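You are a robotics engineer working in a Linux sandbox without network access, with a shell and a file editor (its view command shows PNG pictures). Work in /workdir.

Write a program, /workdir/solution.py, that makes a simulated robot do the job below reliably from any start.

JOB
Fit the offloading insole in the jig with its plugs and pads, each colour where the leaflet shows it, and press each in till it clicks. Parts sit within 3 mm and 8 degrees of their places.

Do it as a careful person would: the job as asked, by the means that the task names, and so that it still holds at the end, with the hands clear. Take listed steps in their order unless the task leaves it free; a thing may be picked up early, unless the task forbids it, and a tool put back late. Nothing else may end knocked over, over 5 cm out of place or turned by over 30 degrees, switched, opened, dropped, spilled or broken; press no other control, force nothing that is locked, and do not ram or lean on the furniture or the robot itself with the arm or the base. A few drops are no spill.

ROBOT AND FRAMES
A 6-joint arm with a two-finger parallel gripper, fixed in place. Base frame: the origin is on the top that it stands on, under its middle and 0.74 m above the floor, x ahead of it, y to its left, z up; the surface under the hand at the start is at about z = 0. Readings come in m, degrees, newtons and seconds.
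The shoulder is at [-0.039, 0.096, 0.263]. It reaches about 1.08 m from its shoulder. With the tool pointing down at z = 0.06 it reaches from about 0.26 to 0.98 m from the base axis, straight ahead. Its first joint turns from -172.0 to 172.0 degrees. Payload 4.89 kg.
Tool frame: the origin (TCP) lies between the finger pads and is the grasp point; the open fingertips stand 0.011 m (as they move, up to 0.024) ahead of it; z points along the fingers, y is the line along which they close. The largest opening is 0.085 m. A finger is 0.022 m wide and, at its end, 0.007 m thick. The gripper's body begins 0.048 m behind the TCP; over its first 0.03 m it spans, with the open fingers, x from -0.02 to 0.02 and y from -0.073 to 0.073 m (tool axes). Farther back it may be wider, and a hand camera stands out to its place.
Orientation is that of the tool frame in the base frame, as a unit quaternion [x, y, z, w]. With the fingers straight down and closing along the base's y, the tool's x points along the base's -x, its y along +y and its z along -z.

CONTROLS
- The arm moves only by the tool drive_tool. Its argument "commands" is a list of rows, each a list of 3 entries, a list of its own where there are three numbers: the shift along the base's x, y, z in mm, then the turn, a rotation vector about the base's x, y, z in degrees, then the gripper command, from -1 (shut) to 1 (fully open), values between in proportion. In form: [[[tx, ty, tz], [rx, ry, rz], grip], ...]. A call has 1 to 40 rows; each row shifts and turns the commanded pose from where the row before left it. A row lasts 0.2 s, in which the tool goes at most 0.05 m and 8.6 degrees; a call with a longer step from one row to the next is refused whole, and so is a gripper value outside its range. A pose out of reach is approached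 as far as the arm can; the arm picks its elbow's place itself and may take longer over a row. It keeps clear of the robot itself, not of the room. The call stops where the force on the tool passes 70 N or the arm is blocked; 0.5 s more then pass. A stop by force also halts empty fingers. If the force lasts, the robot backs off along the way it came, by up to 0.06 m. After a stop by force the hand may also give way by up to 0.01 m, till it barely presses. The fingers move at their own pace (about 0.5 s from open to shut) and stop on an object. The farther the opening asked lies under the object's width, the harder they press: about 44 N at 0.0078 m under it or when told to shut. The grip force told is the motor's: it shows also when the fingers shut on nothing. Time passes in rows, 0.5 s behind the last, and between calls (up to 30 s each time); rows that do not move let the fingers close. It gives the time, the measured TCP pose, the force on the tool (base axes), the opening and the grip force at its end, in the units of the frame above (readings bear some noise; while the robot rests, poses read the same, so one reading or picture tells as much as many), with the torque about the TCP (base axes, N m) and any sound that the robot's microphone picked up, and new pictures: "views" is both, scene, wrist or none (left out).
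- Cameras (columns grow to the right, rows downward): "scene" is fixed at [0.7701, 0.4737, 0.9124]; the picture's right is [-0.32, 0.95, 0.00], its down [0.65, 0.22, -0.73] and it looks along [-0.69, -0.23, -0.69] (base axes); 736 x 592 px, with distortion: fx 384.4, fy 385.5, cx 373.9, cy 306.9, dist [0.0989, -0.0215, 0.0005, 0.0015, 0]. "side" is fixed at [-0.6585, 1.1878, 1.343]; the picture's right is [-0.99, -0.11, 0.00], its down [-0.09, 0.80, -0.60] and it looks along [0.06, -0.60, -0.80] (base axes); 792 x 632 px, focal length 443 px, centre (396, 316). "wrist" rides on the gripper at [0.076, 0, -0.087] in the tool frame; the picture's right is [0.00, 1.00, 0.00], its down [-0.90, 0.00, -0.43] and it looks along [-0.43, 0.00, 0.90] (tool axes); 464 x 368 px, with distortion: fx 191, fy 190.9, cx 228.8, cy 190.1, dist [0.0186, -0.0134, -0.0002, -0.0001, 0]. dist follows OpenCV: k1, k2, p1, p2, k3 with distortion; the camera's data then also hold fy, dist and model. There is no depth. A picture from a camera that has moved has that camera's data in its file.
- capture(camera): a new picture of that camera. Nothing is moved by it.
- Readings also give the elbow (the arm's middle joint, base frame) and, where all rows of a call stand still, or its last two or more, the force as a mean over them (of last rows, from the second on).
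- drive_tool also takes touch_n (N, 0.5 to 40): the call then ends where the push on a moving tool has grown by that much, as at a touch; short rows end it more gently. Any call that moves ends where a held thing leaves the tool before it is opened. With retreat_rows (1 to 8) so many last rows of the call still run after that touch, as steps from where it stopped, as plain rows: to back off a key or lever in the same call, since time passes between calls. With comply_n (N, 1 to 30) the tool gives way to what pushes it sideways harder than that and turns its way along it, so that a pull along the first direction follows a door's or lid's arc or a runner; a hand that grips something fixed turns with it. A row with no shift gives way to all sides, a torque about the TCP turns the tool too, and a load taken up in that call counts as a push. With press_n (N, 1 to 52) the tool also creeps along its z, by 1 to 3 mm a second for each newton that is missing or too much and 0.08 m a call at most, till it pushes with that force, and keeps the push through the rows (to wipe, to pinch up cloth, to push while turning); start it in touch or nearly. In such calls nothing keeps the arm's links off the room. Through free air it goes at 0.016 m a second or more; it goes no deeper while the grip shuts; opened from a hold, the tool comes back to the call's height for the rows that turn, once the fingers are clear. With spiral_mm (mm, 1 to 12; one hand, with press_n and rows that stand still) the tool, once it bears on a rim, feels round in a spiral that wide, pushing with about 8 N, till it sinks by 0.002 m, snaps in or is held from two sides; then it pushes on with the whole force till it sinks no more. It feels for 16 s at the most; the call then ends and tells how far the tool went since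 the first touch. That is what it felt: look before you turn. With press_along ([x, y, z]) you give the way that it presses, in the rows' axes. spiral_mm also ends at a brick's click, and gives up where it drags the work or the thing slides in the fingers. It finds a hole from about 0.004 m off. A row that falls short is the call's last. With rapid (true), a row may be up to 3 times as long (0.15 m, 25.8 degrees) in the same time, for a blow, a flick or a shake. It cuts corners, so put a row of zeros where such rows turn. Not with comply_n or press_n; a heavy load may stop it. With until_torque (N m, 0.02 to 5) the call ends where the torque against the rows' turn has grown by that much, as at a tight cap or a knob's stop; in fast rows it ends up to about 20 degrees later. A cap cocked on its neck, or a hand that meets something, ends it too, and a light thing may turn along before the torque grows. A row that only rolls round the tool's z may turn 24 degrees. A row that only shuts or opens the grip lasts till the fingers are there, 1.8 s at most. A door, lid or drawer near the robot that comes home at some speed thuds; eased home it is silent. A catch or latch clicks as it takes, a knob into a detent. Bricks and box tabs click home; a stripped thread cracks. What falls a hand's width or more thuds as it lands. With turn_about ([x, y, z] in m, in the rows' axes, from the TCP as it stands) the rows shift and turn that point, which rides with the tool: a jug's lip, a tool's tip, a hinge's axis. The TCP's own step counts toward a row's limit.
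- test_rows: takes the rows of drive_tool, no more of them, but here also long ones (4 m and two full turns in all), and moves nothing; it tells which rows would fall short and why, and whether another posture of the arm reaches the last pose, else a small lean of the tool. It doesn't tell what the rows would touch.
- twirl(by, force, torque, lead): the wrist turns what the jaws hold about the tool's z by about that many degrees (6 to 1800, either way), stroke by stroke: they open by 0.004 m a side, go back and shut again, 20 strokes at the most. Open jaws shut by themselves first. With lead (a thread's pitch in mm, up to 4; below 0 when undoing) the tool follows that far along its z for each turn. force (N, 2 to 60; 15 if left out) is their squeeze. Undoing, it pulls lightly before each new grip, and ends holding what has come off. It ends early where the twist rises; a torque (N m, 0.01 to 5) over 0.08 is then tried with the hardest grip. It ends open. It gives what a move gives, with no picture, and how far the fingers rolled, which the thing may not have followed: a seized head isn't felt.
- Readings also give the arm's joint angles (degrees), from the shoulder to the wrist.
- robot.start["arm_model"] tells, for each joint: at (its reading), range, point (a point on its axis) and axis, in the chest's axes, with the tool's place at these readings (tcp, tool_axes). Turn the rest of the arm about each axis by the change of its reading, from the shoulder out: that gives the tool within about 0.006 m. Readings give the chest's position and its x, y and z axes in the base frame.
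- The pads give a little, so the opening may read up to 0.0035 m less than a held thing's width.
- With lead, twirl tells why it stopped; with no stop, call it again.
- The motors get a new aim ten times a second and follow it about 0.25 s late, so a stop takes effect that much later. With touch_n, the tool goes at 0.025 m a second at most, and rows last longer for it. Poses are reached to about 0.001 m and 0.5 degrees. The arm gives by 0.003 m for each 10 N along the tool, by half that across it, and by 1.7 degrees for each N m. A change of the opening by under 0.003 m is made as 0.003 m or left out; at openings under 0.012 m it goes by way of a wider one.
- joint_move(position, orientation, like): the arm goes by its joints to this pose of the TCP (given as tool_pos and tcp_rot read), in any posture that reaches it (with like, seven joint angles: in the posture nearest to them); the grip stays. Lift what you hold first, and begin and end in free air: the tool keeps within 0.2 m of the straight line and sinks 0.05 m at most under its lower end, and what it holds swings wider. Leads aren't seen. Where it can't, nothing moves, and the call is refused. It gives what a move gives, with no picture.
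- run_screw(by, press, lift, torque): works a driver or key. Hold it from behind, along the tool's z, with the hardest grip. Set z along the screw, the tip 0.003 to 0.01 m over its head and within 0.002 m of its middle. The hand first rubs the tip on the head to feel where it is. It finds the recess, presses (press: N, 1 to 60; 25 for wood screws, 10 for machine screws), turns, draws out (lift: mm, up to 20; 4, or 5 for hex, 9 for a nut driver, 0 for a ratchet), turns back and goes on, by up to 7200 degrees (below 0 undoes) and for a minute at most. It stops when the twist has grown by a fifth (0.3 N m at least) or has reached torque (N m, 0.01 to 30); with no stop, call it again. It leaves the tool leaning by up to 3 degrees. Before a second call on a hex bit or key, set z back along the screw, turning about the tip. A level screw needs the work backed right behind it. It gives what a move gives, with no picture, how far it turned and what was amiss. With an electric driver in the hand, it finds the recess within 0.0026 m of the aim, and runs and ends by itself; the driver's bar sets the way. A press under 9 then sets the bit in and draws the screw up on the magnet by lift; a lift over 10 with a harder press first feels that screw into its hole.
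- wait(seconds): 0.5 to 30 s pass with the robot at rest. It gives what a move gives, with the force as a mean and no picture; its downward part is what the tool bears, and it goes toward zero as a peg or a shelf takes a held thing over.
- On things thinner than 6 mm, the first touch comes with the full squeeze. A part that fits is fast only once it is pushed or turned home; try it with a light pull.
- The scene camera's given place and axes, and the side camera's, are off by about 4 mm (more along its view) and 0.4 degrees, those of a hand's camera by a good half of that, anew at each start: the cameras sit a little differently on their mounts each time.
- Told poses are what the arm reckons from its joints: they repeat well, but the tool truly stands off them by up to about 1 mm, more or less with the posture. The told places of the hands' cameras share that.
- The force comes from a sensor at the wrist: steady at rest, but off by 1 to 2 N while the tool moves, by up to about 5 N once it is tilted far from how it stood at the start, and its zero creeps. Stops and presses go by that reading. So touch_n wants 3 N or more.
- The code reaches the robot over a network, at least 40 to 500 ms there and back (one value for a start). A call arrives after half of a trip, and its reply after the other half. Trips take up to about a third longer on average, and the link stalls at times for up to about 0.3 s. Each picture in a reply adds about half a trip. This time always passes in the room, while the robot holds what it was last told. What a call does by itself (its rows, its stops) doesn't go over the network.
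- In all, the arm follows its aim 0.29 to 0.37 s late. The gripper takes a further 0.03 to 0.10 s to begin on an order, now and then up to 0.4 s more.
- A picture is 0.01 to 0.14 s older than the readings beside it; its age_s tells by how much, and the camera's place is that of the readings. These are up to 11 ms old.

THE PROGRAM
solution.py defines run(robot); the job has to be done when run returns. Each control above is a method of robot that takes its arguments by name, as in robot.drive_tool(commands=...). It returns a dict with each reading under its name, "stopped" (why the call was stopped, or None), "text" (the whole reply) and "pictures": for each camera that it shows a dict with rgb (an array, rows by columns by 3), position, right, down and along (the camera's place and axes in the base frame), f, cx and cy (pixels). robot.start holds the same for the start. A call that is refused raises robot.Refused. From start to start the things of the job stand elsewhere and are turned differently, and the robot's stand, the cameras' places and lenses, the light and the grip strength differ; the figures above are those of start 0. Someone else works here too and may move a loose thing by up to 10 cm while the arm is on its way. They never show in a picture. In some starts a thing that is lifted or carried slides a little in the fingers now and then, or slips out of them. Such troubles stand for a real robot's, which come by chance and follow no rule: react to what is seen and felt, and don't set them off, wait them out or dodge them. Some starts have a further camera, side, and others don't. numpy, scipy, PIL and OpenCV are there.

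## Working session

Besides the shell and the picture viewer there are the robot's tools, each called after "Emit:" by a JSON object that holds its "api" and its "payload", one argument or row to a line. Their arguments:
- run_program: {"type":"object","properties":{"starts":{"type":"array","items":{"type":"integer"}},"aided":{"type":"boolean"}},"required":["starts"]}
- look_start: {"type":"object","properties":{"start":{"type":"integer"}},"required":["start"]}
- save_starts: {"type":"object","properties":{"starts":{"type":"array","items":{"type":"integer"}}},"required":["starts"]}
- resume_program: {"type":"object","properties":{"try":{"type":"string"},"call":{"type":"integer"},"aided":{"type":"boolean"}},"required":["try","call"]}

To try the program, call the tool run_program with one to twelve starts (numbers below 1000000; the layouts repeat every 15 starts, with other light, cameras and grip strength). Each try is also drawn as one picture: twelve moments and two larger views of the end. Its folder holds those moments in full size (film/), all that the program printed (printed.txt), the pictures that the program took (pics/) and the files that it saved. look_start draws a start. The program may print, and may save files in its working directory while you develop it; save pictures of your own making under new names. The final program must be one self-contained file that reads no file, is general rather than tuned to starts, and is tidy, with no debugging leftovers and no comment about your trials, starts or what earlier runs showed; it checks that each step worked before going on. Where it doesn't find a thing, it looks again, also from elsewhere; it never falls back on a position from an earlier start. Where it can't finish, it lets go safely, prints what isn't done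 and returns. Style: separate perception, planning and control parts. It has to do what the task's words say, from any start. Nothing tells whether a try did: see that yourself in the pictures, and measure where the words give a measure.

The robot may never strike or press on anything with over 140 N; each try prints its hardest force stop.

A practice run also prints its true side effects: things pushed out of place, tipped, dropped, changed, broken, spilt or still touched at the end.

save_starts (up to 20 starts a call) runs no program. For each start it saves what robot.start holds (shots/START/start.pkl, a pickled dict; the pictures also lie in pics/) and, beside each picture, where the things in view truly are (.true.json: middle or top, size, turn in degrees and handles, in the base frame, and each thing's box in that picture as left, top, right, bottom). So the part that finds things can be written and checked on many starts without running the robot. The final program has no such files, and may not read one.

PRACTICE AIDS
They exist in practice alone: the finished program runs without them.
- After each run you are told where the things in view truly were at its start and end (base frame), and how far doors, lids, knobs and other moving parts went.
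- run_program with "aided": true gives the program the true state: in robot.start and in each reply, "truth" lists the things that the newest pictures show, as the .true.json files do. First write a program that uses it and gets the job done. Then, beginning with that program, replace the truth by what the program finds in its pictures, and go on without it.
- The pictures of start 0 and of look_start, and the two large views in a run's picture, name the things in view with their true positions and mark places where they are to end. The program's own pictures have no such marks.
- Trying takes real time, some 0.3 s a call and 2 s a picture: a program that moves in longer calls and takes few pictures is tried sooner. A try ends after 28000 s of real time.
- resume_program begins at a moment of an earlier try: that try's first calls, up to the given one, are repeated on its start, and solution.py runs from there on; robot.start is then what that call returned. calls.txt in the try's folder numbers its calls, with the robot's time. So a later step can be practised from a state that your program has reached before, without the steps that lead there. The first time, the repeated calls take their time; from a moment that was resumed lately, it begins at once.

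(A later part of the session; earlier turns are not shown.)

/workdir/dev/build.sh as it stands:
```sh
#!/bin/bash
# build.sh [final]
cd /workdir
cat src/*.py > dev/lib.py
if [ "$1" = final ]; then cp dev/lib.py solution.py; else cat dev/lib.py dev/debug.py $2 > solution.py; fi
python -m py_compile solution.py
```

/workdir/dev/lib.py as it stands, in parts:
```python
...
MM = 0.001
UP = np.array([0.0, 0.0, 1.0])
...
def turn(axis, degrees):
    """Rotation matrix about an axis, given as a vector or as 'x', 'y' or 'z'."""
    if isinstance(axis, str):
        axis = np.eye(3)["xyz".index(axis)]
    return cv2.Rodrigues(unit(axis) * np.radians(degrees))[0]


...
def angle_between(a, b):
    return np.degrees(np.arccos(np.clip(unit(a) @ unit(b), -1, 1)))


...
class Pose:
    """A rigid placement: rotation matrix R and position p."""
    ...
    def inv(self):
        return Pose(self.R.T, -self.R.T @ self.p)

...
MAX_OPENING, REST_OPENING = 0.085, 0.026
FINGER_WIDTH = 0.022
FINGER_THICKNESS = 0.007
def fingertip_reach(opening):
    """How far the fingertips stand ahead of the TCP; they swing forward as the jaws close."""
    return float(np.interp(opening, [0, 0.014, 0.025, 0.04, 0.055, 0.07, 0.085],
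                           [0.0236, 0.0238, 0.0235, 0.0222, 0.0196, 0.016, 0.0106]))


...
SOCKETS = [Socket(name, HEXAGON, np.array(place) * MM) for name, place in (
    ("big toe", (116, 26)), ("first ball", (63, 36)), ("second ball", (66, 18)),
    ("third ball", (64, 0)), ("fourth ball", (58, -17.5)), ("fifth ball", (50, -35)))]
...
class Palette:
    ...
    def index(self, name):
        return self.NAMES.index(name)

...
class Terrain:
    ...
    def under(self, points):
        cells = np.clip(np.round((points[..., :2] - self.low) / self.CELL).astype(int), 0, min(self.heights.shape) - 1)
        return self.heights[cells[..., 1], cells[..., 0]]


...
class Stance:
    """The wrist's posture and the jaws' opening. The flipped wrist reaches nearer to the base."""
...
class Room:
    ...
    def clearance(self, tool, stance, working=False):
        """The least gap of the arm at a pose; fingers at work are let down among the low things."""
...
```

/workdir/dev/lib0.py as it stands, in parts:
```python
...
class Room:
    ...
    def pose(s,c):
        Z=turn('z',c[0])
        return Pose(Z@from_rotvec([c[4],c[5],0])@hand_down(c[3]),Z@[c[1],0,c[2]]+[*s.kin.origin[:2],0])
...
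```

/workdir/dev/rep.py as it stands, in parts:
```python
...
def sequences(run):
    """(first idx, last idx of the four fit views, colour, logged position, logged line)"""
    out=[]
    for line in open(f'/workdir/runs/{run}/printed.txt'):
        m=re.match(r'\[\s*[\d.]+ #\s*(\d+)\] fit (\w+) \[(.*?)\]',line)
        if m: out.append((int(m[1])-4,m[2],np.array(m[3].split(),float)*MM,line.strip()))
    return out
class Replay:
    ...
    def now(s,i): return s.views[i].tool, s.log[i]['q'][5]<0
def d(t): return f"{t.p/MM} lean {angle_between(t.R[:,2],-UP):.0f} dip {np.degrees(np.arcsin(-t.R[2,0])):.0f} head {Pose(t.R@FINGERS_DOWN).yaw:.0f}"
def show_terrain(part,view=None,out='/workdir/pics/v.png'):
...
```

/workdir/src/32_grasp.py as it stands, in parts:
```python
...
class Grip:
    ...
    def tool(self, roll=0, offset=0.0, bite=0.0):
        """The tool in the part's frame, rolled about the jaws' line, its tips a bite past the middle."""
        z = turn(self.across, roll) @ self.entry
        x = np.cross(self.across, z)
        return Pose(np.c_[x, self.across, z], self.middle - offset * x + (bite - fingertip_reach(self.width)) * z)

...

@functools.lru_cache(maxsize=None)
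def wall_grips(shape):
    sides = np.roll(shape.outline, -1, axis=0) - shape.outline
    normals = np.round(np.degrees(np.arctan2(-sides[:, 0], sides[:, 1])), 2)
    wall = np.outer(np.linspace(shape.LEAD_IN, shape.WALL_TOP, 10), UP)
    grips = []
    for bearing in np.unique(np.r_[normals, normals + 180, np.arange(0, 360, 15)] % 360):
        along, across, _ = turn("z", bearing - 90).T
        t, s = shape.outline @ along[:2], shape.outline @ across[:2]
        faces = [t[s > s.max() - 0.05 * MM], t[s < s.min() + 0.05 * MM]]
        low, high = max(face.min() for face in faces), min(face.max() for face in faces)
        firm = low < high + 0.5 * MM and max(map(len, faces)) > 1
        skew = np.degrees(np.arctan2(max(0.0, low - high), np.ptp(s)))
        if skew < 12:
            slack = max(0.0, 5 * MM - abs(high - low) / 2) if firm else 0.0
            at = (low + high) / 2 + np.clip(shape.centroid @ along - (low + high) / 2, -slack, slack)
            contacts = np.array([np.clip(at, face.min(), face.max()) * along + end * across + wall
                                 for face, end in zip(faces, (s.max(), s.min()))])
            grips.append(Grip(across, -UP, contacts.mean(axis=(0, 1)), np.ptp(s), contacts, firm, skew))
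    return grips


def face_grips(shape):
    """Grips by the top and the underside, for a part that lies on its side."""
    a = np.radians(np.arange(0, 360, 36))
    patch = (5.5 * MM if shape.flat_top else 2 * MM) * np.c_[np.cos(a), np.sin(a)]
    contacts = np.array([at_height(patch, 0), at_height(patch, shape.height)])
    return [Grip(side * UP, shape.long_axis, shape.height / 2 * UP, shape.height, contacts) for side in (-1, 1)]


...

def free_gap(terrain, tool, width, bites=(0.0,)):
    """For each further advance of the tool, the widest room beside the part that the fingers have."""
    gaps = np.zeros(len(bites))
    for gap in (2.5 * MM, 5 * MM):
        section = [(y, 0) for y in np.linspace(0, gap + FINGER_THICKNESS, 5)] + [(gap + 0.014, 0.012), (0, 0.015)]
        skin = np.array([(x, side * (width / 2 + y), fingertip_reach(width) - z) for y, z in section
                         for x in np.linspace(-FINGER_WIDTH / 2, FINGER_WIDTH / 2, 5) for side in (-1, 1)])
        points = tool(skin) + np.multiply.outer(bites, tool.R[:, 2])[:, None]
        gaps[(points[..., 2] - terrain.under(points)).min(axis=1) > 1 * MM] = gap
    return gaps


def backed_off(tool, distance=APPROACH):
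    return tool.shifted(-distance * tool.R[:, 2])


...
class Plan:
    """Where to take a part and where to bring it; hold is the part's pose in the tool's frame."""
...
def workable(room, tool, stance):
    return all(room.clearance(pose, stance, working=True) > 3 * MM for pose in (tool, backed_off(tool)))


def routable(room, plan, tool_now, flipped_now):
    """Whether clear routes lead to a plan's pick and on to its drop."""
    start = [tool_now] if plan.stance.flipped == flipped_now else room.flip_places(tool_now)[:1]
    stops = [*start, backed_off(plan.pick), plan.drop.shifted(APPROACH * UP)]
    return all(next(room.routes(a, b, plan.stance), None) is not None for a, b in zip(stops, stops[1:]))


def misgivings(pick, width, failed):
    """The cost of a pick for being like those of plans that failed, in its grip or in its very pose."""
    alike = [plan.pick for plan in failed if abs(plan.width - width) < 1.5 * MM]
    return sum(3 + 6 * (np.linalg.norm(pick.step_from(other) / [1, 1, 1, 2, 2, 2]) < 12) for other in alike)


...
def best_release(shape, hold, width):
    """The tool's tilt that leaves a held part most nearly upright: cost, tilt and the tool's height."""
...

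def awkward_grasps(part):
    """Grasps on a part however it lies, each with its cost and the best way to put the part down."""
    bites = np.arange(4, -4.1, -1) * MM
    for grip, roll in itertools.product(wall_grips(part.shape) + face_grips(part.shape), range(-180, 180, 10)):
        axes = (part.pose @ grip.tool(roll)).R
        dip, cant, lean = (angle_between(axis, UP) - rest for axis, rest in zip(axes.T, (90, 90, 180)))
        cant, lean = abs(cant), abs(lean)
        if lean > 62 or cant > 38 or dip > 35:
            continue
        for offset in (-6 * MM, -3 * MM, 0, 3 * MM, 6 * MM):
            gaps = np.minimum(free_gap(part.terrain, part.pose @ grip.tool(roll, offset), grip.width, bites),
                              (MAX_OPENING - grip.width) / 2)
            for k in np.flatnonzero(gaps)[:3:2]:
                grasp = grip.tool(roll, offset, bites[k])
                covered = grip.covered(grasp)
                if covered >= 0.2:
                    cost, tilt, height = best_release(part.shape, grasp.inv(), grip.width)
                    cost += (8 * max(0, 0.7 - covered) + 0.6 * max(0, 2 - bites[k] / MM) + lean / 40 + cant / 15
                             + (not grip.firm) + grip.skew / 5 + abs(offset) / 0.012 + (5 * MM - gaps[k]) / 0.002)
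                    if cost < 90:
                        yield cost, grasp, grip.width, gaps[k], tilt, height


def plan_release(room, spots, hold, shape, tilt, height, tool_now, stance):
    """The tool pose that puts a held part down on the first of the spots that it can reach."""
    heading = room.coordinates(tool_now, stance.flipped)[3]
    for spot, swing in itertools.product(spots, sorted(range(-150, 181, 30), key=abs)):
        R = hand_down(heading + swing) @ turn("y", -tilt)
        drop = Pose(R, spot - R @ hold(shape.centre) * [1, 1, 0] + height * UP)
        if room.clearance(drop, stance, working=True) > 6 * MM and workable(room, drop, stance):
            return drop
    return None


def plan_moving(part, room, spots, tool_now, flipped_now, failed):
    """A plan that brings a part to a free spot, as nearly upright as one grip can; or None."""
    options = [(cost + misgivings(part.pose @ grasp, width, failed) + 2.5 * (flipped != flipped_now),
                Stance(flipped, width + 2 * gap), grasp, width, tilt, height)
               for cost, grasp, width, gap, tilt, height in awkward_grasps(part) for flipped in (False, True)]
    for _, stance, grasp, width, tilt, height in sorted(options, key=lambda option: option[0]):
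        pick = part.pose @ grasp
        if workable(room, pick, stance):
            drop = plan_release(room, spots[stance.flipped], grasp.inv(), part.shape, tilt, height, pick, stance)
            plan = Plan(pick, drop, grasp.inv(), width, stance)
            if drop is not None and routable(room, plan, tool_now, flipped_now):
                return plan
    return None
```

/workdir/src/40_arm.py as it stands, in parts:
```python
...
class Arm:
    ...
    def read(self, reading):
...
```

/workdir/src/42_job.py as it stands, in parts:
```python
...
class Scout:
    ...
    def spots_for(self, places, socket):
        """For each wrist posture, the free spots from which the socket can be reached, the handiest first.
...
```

View /workdir/pics/v.png

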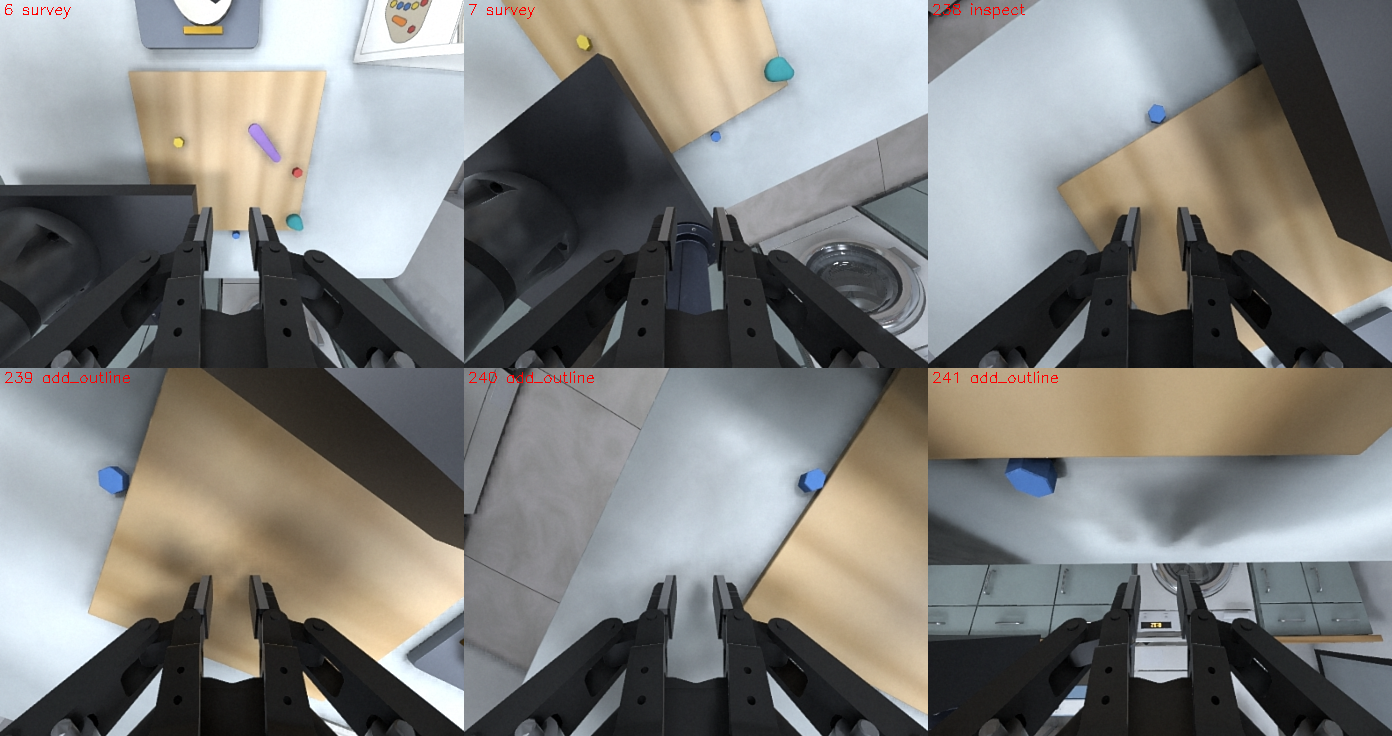

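```bash
cd /workdir; grep -E "feel in take|move \[" runs/018_start9/printed.txt | cut -c1-200 | head -12; python3 - <<'E'
def sub(f, a, b):
    s=open(f).read(); assert s.count(a)==1,(f,a,s.count(a)); open(f,'w').write(s.replace(a,b))
f='src/32_grasp.py'
s=open(f).read()
i,j=s.index('def awkward_grasps'),s.index('def plan_release')
s=s[:i]+'''def awkward_grasps(part):
    """Grasps on a part however it lies, each with its cost and the best way to put the part down.

    The hand may come in aslant to the grip, away from an obstacle; the jaws then turn the part straight.
    """
    bites = np.arange(4, -4.1, -1) * MM
    grips = wall_grips(part.shape) + face_grips(part.shape)
    for grip, roll, slant in itertools.product(grips, range(-180, 180, 10), (0, -12, 12, -22, 22)):
        R = turn(grip.tool(roll).R[:, 0], slant)
        lying = part.pose @ Pose(R, grip.middle - R @ grip.middle)
        axes = (lying @ grip.tool(roll)).R
        dip, cant, lean = (angle_between(axis, UP) - rest for axis, rest in zip(axes.T, (90, 90, 180)))
        if abs(lean) > 62 or abs(cant) > 38 or dip > 35:
            continue
        for offset in (-6 * MM, -3 * MM, 0, 3 * MM, 6 * MM):
            gaps = np.minimum(free_gap(part.terrain, lying @ grip.tool(roll, offset), grip.width, bites),
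                              (MAX_OPENING - grip.width) / 2)
            for k in np.flatnonzero(gaps > abs(slant) / 12 * 2 * MM)[:3:2]:
                grasp = grip.tool(roll, offset, bites[k])
                covered = grip.covered(part.pose.inv() @ lying @ grasp)
                if covered >= 0.2:
                    cost, tilt, height = best_release(part.shape, grasp.inv(), grip.width)
                    cost += (8 * max(0, 0.7 - covered) + 0.6 * max(0, 2 - bites[k] / MM) + (5 - gaps[k] / MM) / 2
                             + abs(lean) / 40 + abs(cant) / 15 + abs(slant) / 8 + abs(offset) / 0.012
                             + (not grip.firm) + grip.skew / 5)
                    if cost < 90:
                        yield cost, lying @ grasp, grasp.inv(), grip.width, gaps[k], tilt, height


'''+s[j:]
i=s.index('def plan_moving')
s=s[:i]+'''def plan_moving(part, room, spots, tool_now, flipped_now, failed):
    """A plan that brings a part to a free spot, as nearly upright as one grip can; or None."""
    options = [(cost + misgivings(pick, width, failed) + 2.5 * (flipped != flipped_now),
                Stance(flipped, width + 2 * gap), pick, hold, width, tilt, height)
               for cost, pick, hold, width, gap, tilt, height in awkward_grasps(part) for flipped in (False, True)]
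    for _, stance, pick, hold, width, tilt, height in sorted(options, key=lambda option: option[0]):
        if workable(room, pick, stance):
            drop = plan_release(room, spots[stance.flipped], hold, part.shape, tilt, height, pick, stance)
            plan = Plan(pick, drop, hold, width, stance)
            if drop is not None and routable(room, plan, tool_now, flipped_now):
                return plan
    return None
'''
open(f,'w').write(s)
E
dev/build.sh; cd dev; cat > t21.py <<'E'
from rep import *
import time
R=Replay('018_start9'); sock=SOCKETS[4]; ims=[]
def dd(t): return d(t)+f" cant {np.degrees(np.arcsin(t.R[2,1])):.0f}"
for i,c,p,line in sequences(R.run):
    if c=='blue' and i in (47,56,60):
        part,mis=R.part(i,c,p); print(line); ims.append(show_terrain(part,R.views[i],None)[200:520,:1432])
        t=time.time(); g=sorted(awkward_grasps(part),key=lambda o:o[0]); t=time.time()-t
        ok=[(o,f) for o in g for f in (False,True) if workable(R.room,o[1],Stance(f,o[3]+2*o[4]))]; print(len(g),len(ok),t)
        for o,f in ok[:8]: print('  ',round(o[0],1),dd(o[1]),round(o[3]/MM,1),f,round(R.room.clearance(o[1],Stance(f,o[3]+2*o[4]),True),3))
        failed=[]
        for k in range(2):
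            t=time.time(); r=plan_moving(part,R.room,R.scout.spots_for([part.position],sock),*R.now(i+3),failed)
            print(' plan',r and f"{dd(r.pick)} -> {d(r.drop)} w {r.width/MM:.1f} open {r.stance.opening/MM:.1f} flipped {r.stance.flipped} result tilt {(r.drop@r.hold).tilt:.0f} clear {R.room.clearance(r.pick,r.stance,True):.3f}",round(time.time()-t,1))
            if r: failed.append(r)
cv2.imwrite('/workdir/pics/v.png',np.vstack(ims))
E
python3 t21.py
```

```text
[ 449.9 # 60]   move [  24.77 -278.45   25.39] lean 50 dip -50 head -12 -> [ 243.16 -227.15   32.35] lean 50 dip -50 head 18 w 14.0 open 24.0 flipped True hold [-6.  -0.  22.8] result tilt 0
[ 462.0 # 60]   feel in take short 10.2 [0.6, -0.1, 3.5]
[ 556.8 # 75]   move [  24.93 -278.23   25.4 ] lean 50 dip -50 head -12 -> [ 243.14 -227.08   32.35] lean 50 dip -50 head 18 w 14.0 open 24.0 flipped True hold [-6.   0.  22.8] result tilt 0
[ 570.1 # 75]   feel in take short 12.2 [0.9, -0.5, 3.1]
[ 931.4 #129]   move [ 975.67 -348.03   26.6 ] lean 20 dip -20 head 133 -> [ 789.55 -277.58   34.88] lean 20 dip -20 head 133 w 35.7 open 45.7 flipped False hold [-6.   -0.   20.57] result tilt 0
[1075.7 #146]   move [ 659.52 -367.48   32.69] lean 13 dip 11 head 32 -> [ 591.52 -350.04   25.63] lean 0 dip -0 head 32 w 23.9 open 33.9 flipped False hold [14.09 -2.39 20.53] result tilt 0
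[1232.0 #162]   move [  46.58 -388.51   33.65] lean 10 dip -10 head -41 -> [ 233.87 -283.24   33.11] lean 10 dip -10 head -41 w 37.5 open 47.5 flipped True hold [ 0.27 -0.74 20.47] result tilt 0
[1466.9 #192]   move [  24.35 -278.64   25.6 ] lean 50 dip -50 head -13 -> [ 243.23 -227.38   32.35] lean 50 dip -50 head 17 w 14.0 open 24.0 flipped True hold [-6.  -0.  22.8] result tilt 0
[1478.4 #192]   feel in take short 10.2 [0.9, 0.1, 2.6]
[1641.5 #217]   move [  25.86 -278.48   26.48] lean 50 dip -50 head -12 -> [ 243.84 -226.77   32.99] lean 50 dip -50 head 18 w 14.0 open 19.0 flipped True hold [-6.   0.  23.8] result tilt 0
[1654.0 #217]   feel in take short 8.6 [0.9, 0.2, 2.6]
[ 393.6 # 51] fit blue [  10.91 -275.56    5.96] yaw 168.8 tilt 0.0 misfit 0.59 low 0.5
244 10 2.018423557281494
   4.4 [   2.6  -278.38   27.15] lean 30 dip -30 head -161 cant 0 16.2 True 0.005
   4.5 [   2.6  -278.38   27.15] lean 30 dip 30 head 19 cant 0 16.2 True 0.005
   6.8 [  -0.8  -279.54   27.38] lean 30 dip -30 head -161 cant 0 16.2 True 0.005
   7.1 [  -0.8  -279.54   27.38] lean 30 dip 30 head 19 cant 0 16.2 True 0.005
   9.5 [  12.23 -280.86   29.88] lean 23 dip -20 head -13 cant 11 14.0 True 0.015
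   9.5 [  12.23 -280.86   29.88] lean 23 dip 20 head 167 cant -11 14.0 True 0.015
   9.5 [  -1.75 -279.87   29.11] lean 30 dip -30 head -161 cant 0 16.2 True 0.005
   9.9 [  -1.75 -279.87   29.11] lean 30 dip 30 head 19 cant 0 16.2 True 0.005
 plan [  12.23 -280.86   29.88] lean 23 dip -20 head -13 cant 11 -> [ 432.62 -358.48   29.42] lean 20 dip -20 head 47 w 14.0 open 19.0 flipped True result tilt 0 clear 0.015 5.5
 plan [  12.23 -280.86   29.88] lean 23 dip 20 head 167 cant -11 -> [ 432.62 -358.48   29.42] lean 20 dip 20 head -133 w 14.0 open 19.0 flipped True result tilt 0 clear 0.015 6.8
[ 449.9 # 60] fit blue [  11.47 -275.57    6.14] yaw 167.8 tilt 0.0 misfit 0.67 low 0.6
289 7 1.8999285697937012
   3.6 [  24.77 -278.45   25.39] lean 50 dip -50 head -12 cant 0 14.0 False 0.004
   3.6 [  24.77 -278.45   25.39] lean 50 dip -50 head -12 cant 0 14.0 True 0.004
   8.0 [  26.27 -278.78   26.68] lean 50 dip -50 head -12 cant 0 14.0 False 0.004
   8.0 [  26.27 -278.78   26.68] lean 50 dip -50 head -12 cant 0 14.0 True 0.004
   9.5 [  12.69 -280.9    30.07] lean 23 dip -20 head -14 cant 11 14.0 True 0.015
   9.5 [  12.69 -280.9    30.07] lean 23 dip 20 head 166 cant -11 14.0 True 0.015
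   10.4 [   2.99 -277.24   30.15] lean 32 dip 30 head 45 cant -10 14.0 True 0.012
 plan [  24.77 -278.45   25.39] lean 50 dip -50 head -12 cant 0 -> [ 417.6  -357.42   24.25] lean 50 dip -50 head 168 w 14.0 open 24.0 flipped True result tilt 0 clear 0.004 2.4
 plan [  12.69 -280.9    30.07] lean 23 dip -20 head -14 cant 11 -> [ 432.65 -358.51   29.42] lean 20 dip -20 head 46 w 14.0 open 19.0 flipped True result tilt 0 clear 0.015 2.4
[ 488.5 # 64] fit blue [  11.11 -275.5     6.36] yaw 49.8 tilt 0.0 misfit 0.74 low 0.9
351 13 1.9691565036773682
   6.8 [  -0.53 -279.7    27.79] lean 30 dip -30 head -160 cant 0 16.2 True 0.007
   7.1 [  -0.53 -279.7    27.79] lean 30 dip 30 head 20 cant 0 16.2 True 0.007
   8.7 [  -3.44 -280.75   27.15] lean 30 dip 30 head 20 cant 0 16.2 True 0.006
   8.7 [  -3.44 -280.75   27.15] lean 30 dip -30 head -160 cant 0 16.2 True 0.006
   9.5 [  12.52 -280.78   30.29] lean 23 dip -20 head -12 cant 11 14.0 True 0.014
   9.5 [  12.52 -280.78   30.29] lean 23 dip 20 head 168 cant -11 14.0 True 0.014
   11.3 [  17.02 -281.8    30.37] lean 32 dip -30 head -13 cant 10 14.0 False 0.017
   11.3 [  17.02 -281.8    30.37] lean 32 dip -30 head -13 cant 10 14.0 True 0.017
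 plan [  12.52 -280.78   30.29] lean 23 dip -20 head -12 cant 11 -> [ 432.58 -358.45   29.42] lean 20 dip -20 head 48 w 14.0 open 19.0 flipped True result tilt 0 clear 0.014 5.2
 plan [  12.52 -280.78   30.29] lean 23 dip 20 head 168 cant -11 -> [ 432.58 -358.45   29.42] lean 20 dip 20 head -132 w 14.0 open 19.0 flipped True result tilt 0 clear 0.014 5.3
```

View /workdir/pics/v.png

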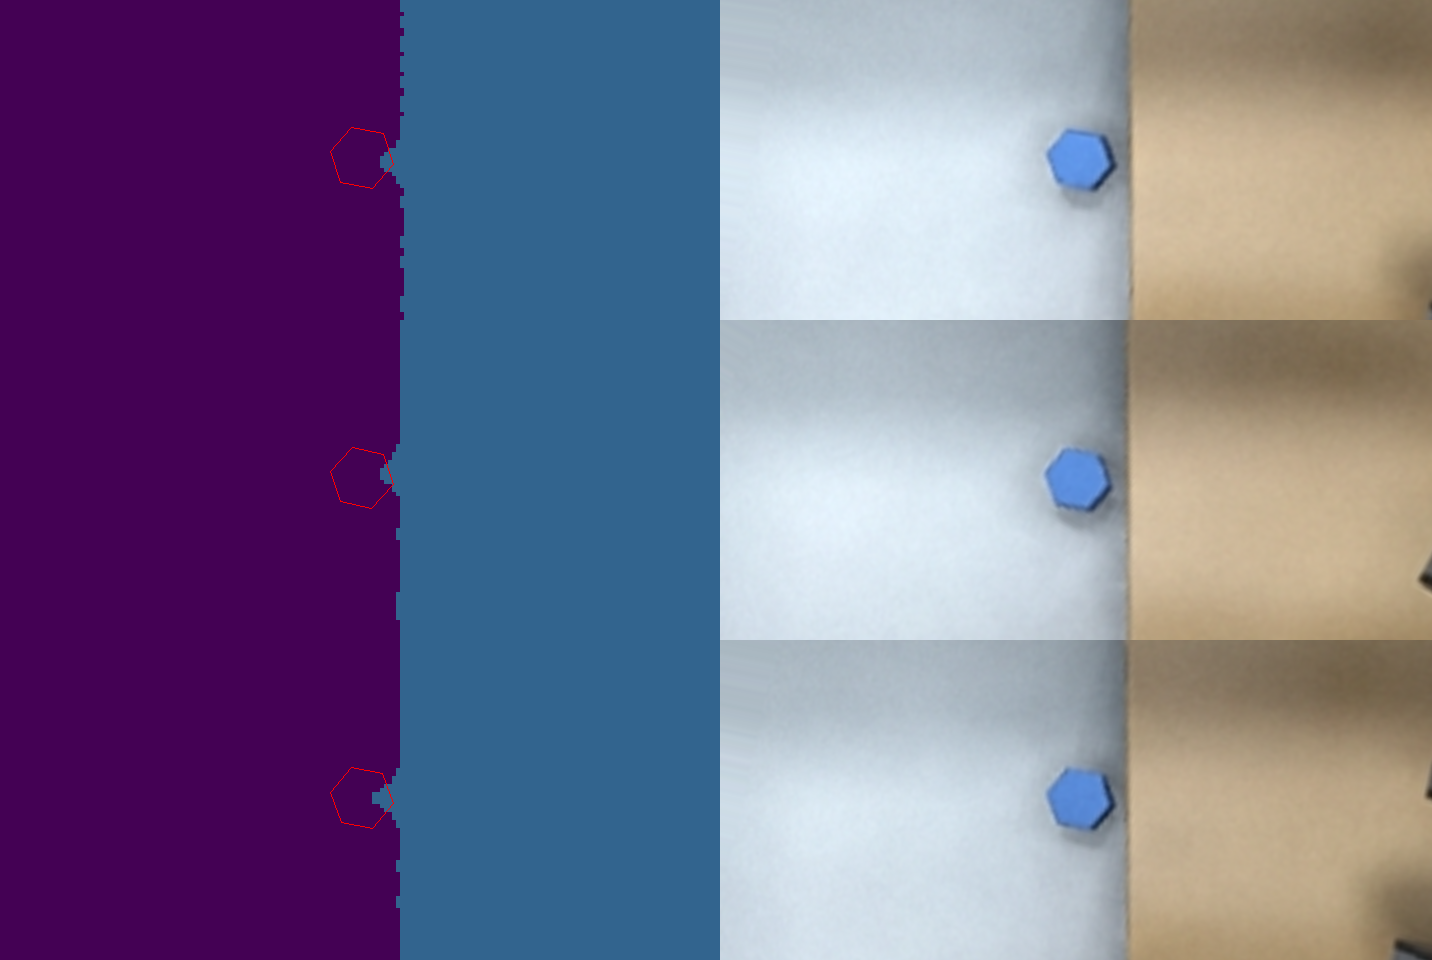

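```bash
cd /workdir; python3 - <<'E'
def sub(f, a, b):
    s=open(f).read(); assert s.count(a)==1,(f,a,s.count(a)); open(f,'w').write(s.replace(a,b))
f='src/32_grasp.py'
s=open(f).read()
i,j=s.index('def free_gap'),s.index('def backed_off')
s=s[:i]+'''@functools.lru_cache(maxsize=None)
def finger_skin(width, gap):
    """Points (tool frame) round the space that the fingers' ends sweep as they close a gap on a part."""
    half, points = FINGER_WIDTH / 2, []
    for back in np.arange(0, 16, 3) * MM:
        outer = gap + np.interp(back, [0, 0.012], [FINGER_THICKNESS, 0.014])
        points += [(x, side * (width / 2 + y), fingertip_reach(width) - back)
                   for x in np.linspace(-half, half, 5) for y in np.linspace(0, outer, 4) for side in (-1, 1)
                   if back == 0 or y == outer or abs(x) == half]
    return np.array(points)


def free_gap(terrain, tool, width, bites=(0.0,)):
    """For each further advance of the tool, the widest room beside the part that the fingers have."""
    gaps = np.zeros(len(bites))
    for gap in (2.5 * MM, 5 * MM):
        points = tool(finger_skin(width, gap)) + np.multiply.outer(bites, tool.R[:, 2])[:, None]
        gaps[(points[..., 2] - terrain.under(points)).min(axis=1) > 1 * MM] = gap
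    return gaps


'''+s[j:]
open(f,'w').write(s)
sub(f,"for offset in (-6 * MM, -3 * MM, 0, 3 * MM, 6 * MM):","for offset in np.array([-8.5, -6, -3, 0, 3, 6, 8.5]) * MM:")
sub(f,"abs(offset) / 0.012","(offset / 0.007) ** 2")
E
dev/build.sh; cd dev; python3 t21.py
```

```text
[ 393.6 # 51] fit blue [  10.91 -275.56    5.96] yaw 168.8 tilt 0.0 misfit 0.59 low 0.5
394 21 1.0759649276733398
   4.3 [   2.6  -278.38   27.15] lean 30 dip -30 head -161 cant 0 16.2 True 0.005
   4.5 [   2.6  -278.38   27.15] lean 30 dip 30 head 19 cant 0 16.2 True 0.005
   6.8 [  -0.8  -279.54   27.38] lean 30 dip -30 head -161 cant 0 16.2 True 0.005
   7.1 [  -0.8  -279.54   27.38] lean 30 dip 30 head 19 cant 0 16.2 True 0.005
   9.2 [   9.92 -280.41   30.74] lean 23 dip 20 head 167 cant -11 14.0 True 0.014
   9.2 [   9.92 -280.41   30.74] lean 23 dip -20 head -13 cant 11 14.0 True 0.014
   9.5 [  -1.75 -279.87   29.11] lean 30 dip -30 head -161 cant 0 16.2 True 0.005
   9.6 [  14.14 -281.24   30.37] lean 32 dip -30 head -14 cant 10 14.0 False 0.017
 plan [   9.92 -280.41   30.74] lean 23 dip 20 head 167 cant -11 -> [ 431.   -360.19   30.27] lean 20 dip 20 head -133 w 14.0 open 24.0 flipped True result tilt 0 clear 0.014 4.3
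 plan [   9.92 -280.41   30.74] lean 23 dip -20 head -13 cant 11 -> [ 431.   -360.19   30.27] lean 20 dip -20 head 47 w 14.0 open 24.0 flipped True result tilt 0 clear 0.014 6.1
[ 449.9 # 60] fit blue [  11.47 -275.57    6.14] yaw 167.8 tilt 0.0 misfit 0.67 low 0.6
463 22 1.104830265045166
   8.3 [  10.12 -280.13   30.01] lean 23 dip 20 head 166 cant -11 14.0 True 0.014
   8.3 [  10.12 -280.13   30.01] lean 23 dip -20 head -14 cant 11 14.0 True 0.014
   9.5 [  14.17 -281.     29.71] lean 32 dip -30 head -15 cant 10 14.0 False 0.018
   9.5 [  14.17 -281.     29.71] lean 32 dip -30 head -15 cant 10 14.0 True 0.018
   9.7 [  12.69 -280.9    30.07] lean 23 dip -20 head -14 cant 11 14.0 True 0.015
   9.7 [  12.69 -280.9    30.07] lean 23 dip 20 head 166 cant -11 14.0 True 0.015
   9.8 [  14.17 -281.     29.71] lean 32 dip 30 head 165 cant -10 14.0 False 0.018
   9.8 [  14.17 -281.     29.71] lean 32 dip 30 head 165 cant -10 14.0 True 0.018
 plan [  10.12 -280.13   30.01] lean 23 dip 20 head 166 cant -11 -> [ 430.77 -360.44   29.33] lean 20 dip 20 head -134 w 14.0 open 19.0 flipped True result tilt 0 clear 0.014 1.4
 plan [  10.12 -280.13   30.01] lean 23 dip -20 head -14 cant 11 -> [ 430.77 -360.44   29.33] lean 20 dip -20 head 46 w 14.0 open 19.0 flipped True result tilt 0 clear 0.014 1.5
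[ 488.5 # 64] fit blue [  11.11 -275.5     6.36] yaw 49.8 tilt 0.0 misfit 0.74 low 0.9
538 26 1.117013692855835
   6.8 [  -0.53 -279.7    27.79] lean 30 dip -30 head -160 cant 0 16.2 True 0.007
   7.1 [  -0.53 -279.7    27.79] lean 30 dip 30 head 20 cant 0 16.2 True 0.007
   8.3 [   9.92 -280.1    30.22] lean 23 dip -20 head -12 cant 11 14.0 True 0.013
   8.3 [   9.92 -280.1    30.22] lean 23 dip 20 head 168 cant -11 14.0 True 0.013
   8.7 [  -3.44 -280.75   27.15] lean 30 dip 30 head 20 cant 0 16.2 True 0.006
   8.7 [  -3.44 -280.75   27.15] lean 30 dip -30 head -160 cant 0 16.2 True 0.006
   9.5 [  14.   -280.84   29.92] lean 32 dip -30 head -13 cant 10 14.0 False 0.016
   9.5 [  14.   -280.84   29.92] lean 32 dip -30 head -13 cant 10 14.0 True 0.016
 plan [   9.92 -280.1    30.22] lean 23 dip -20 head -12 cant 11 -> [ 430.77 -360.44   29.33] lean 20 dip -20 head 48 w 14.0 open 19.0 flipped True result tilt 0 clear 0.013 2.8
 plan [   9.92 -280.1    30.22] lean 23 dip 20 head 168 cant -11 -> [ 430.77 -360.44   29.33] lean 20 dip 20 head -132 w 14.0 open 19.0 flipped True result tilt 0 clear 0.013 4.4
```

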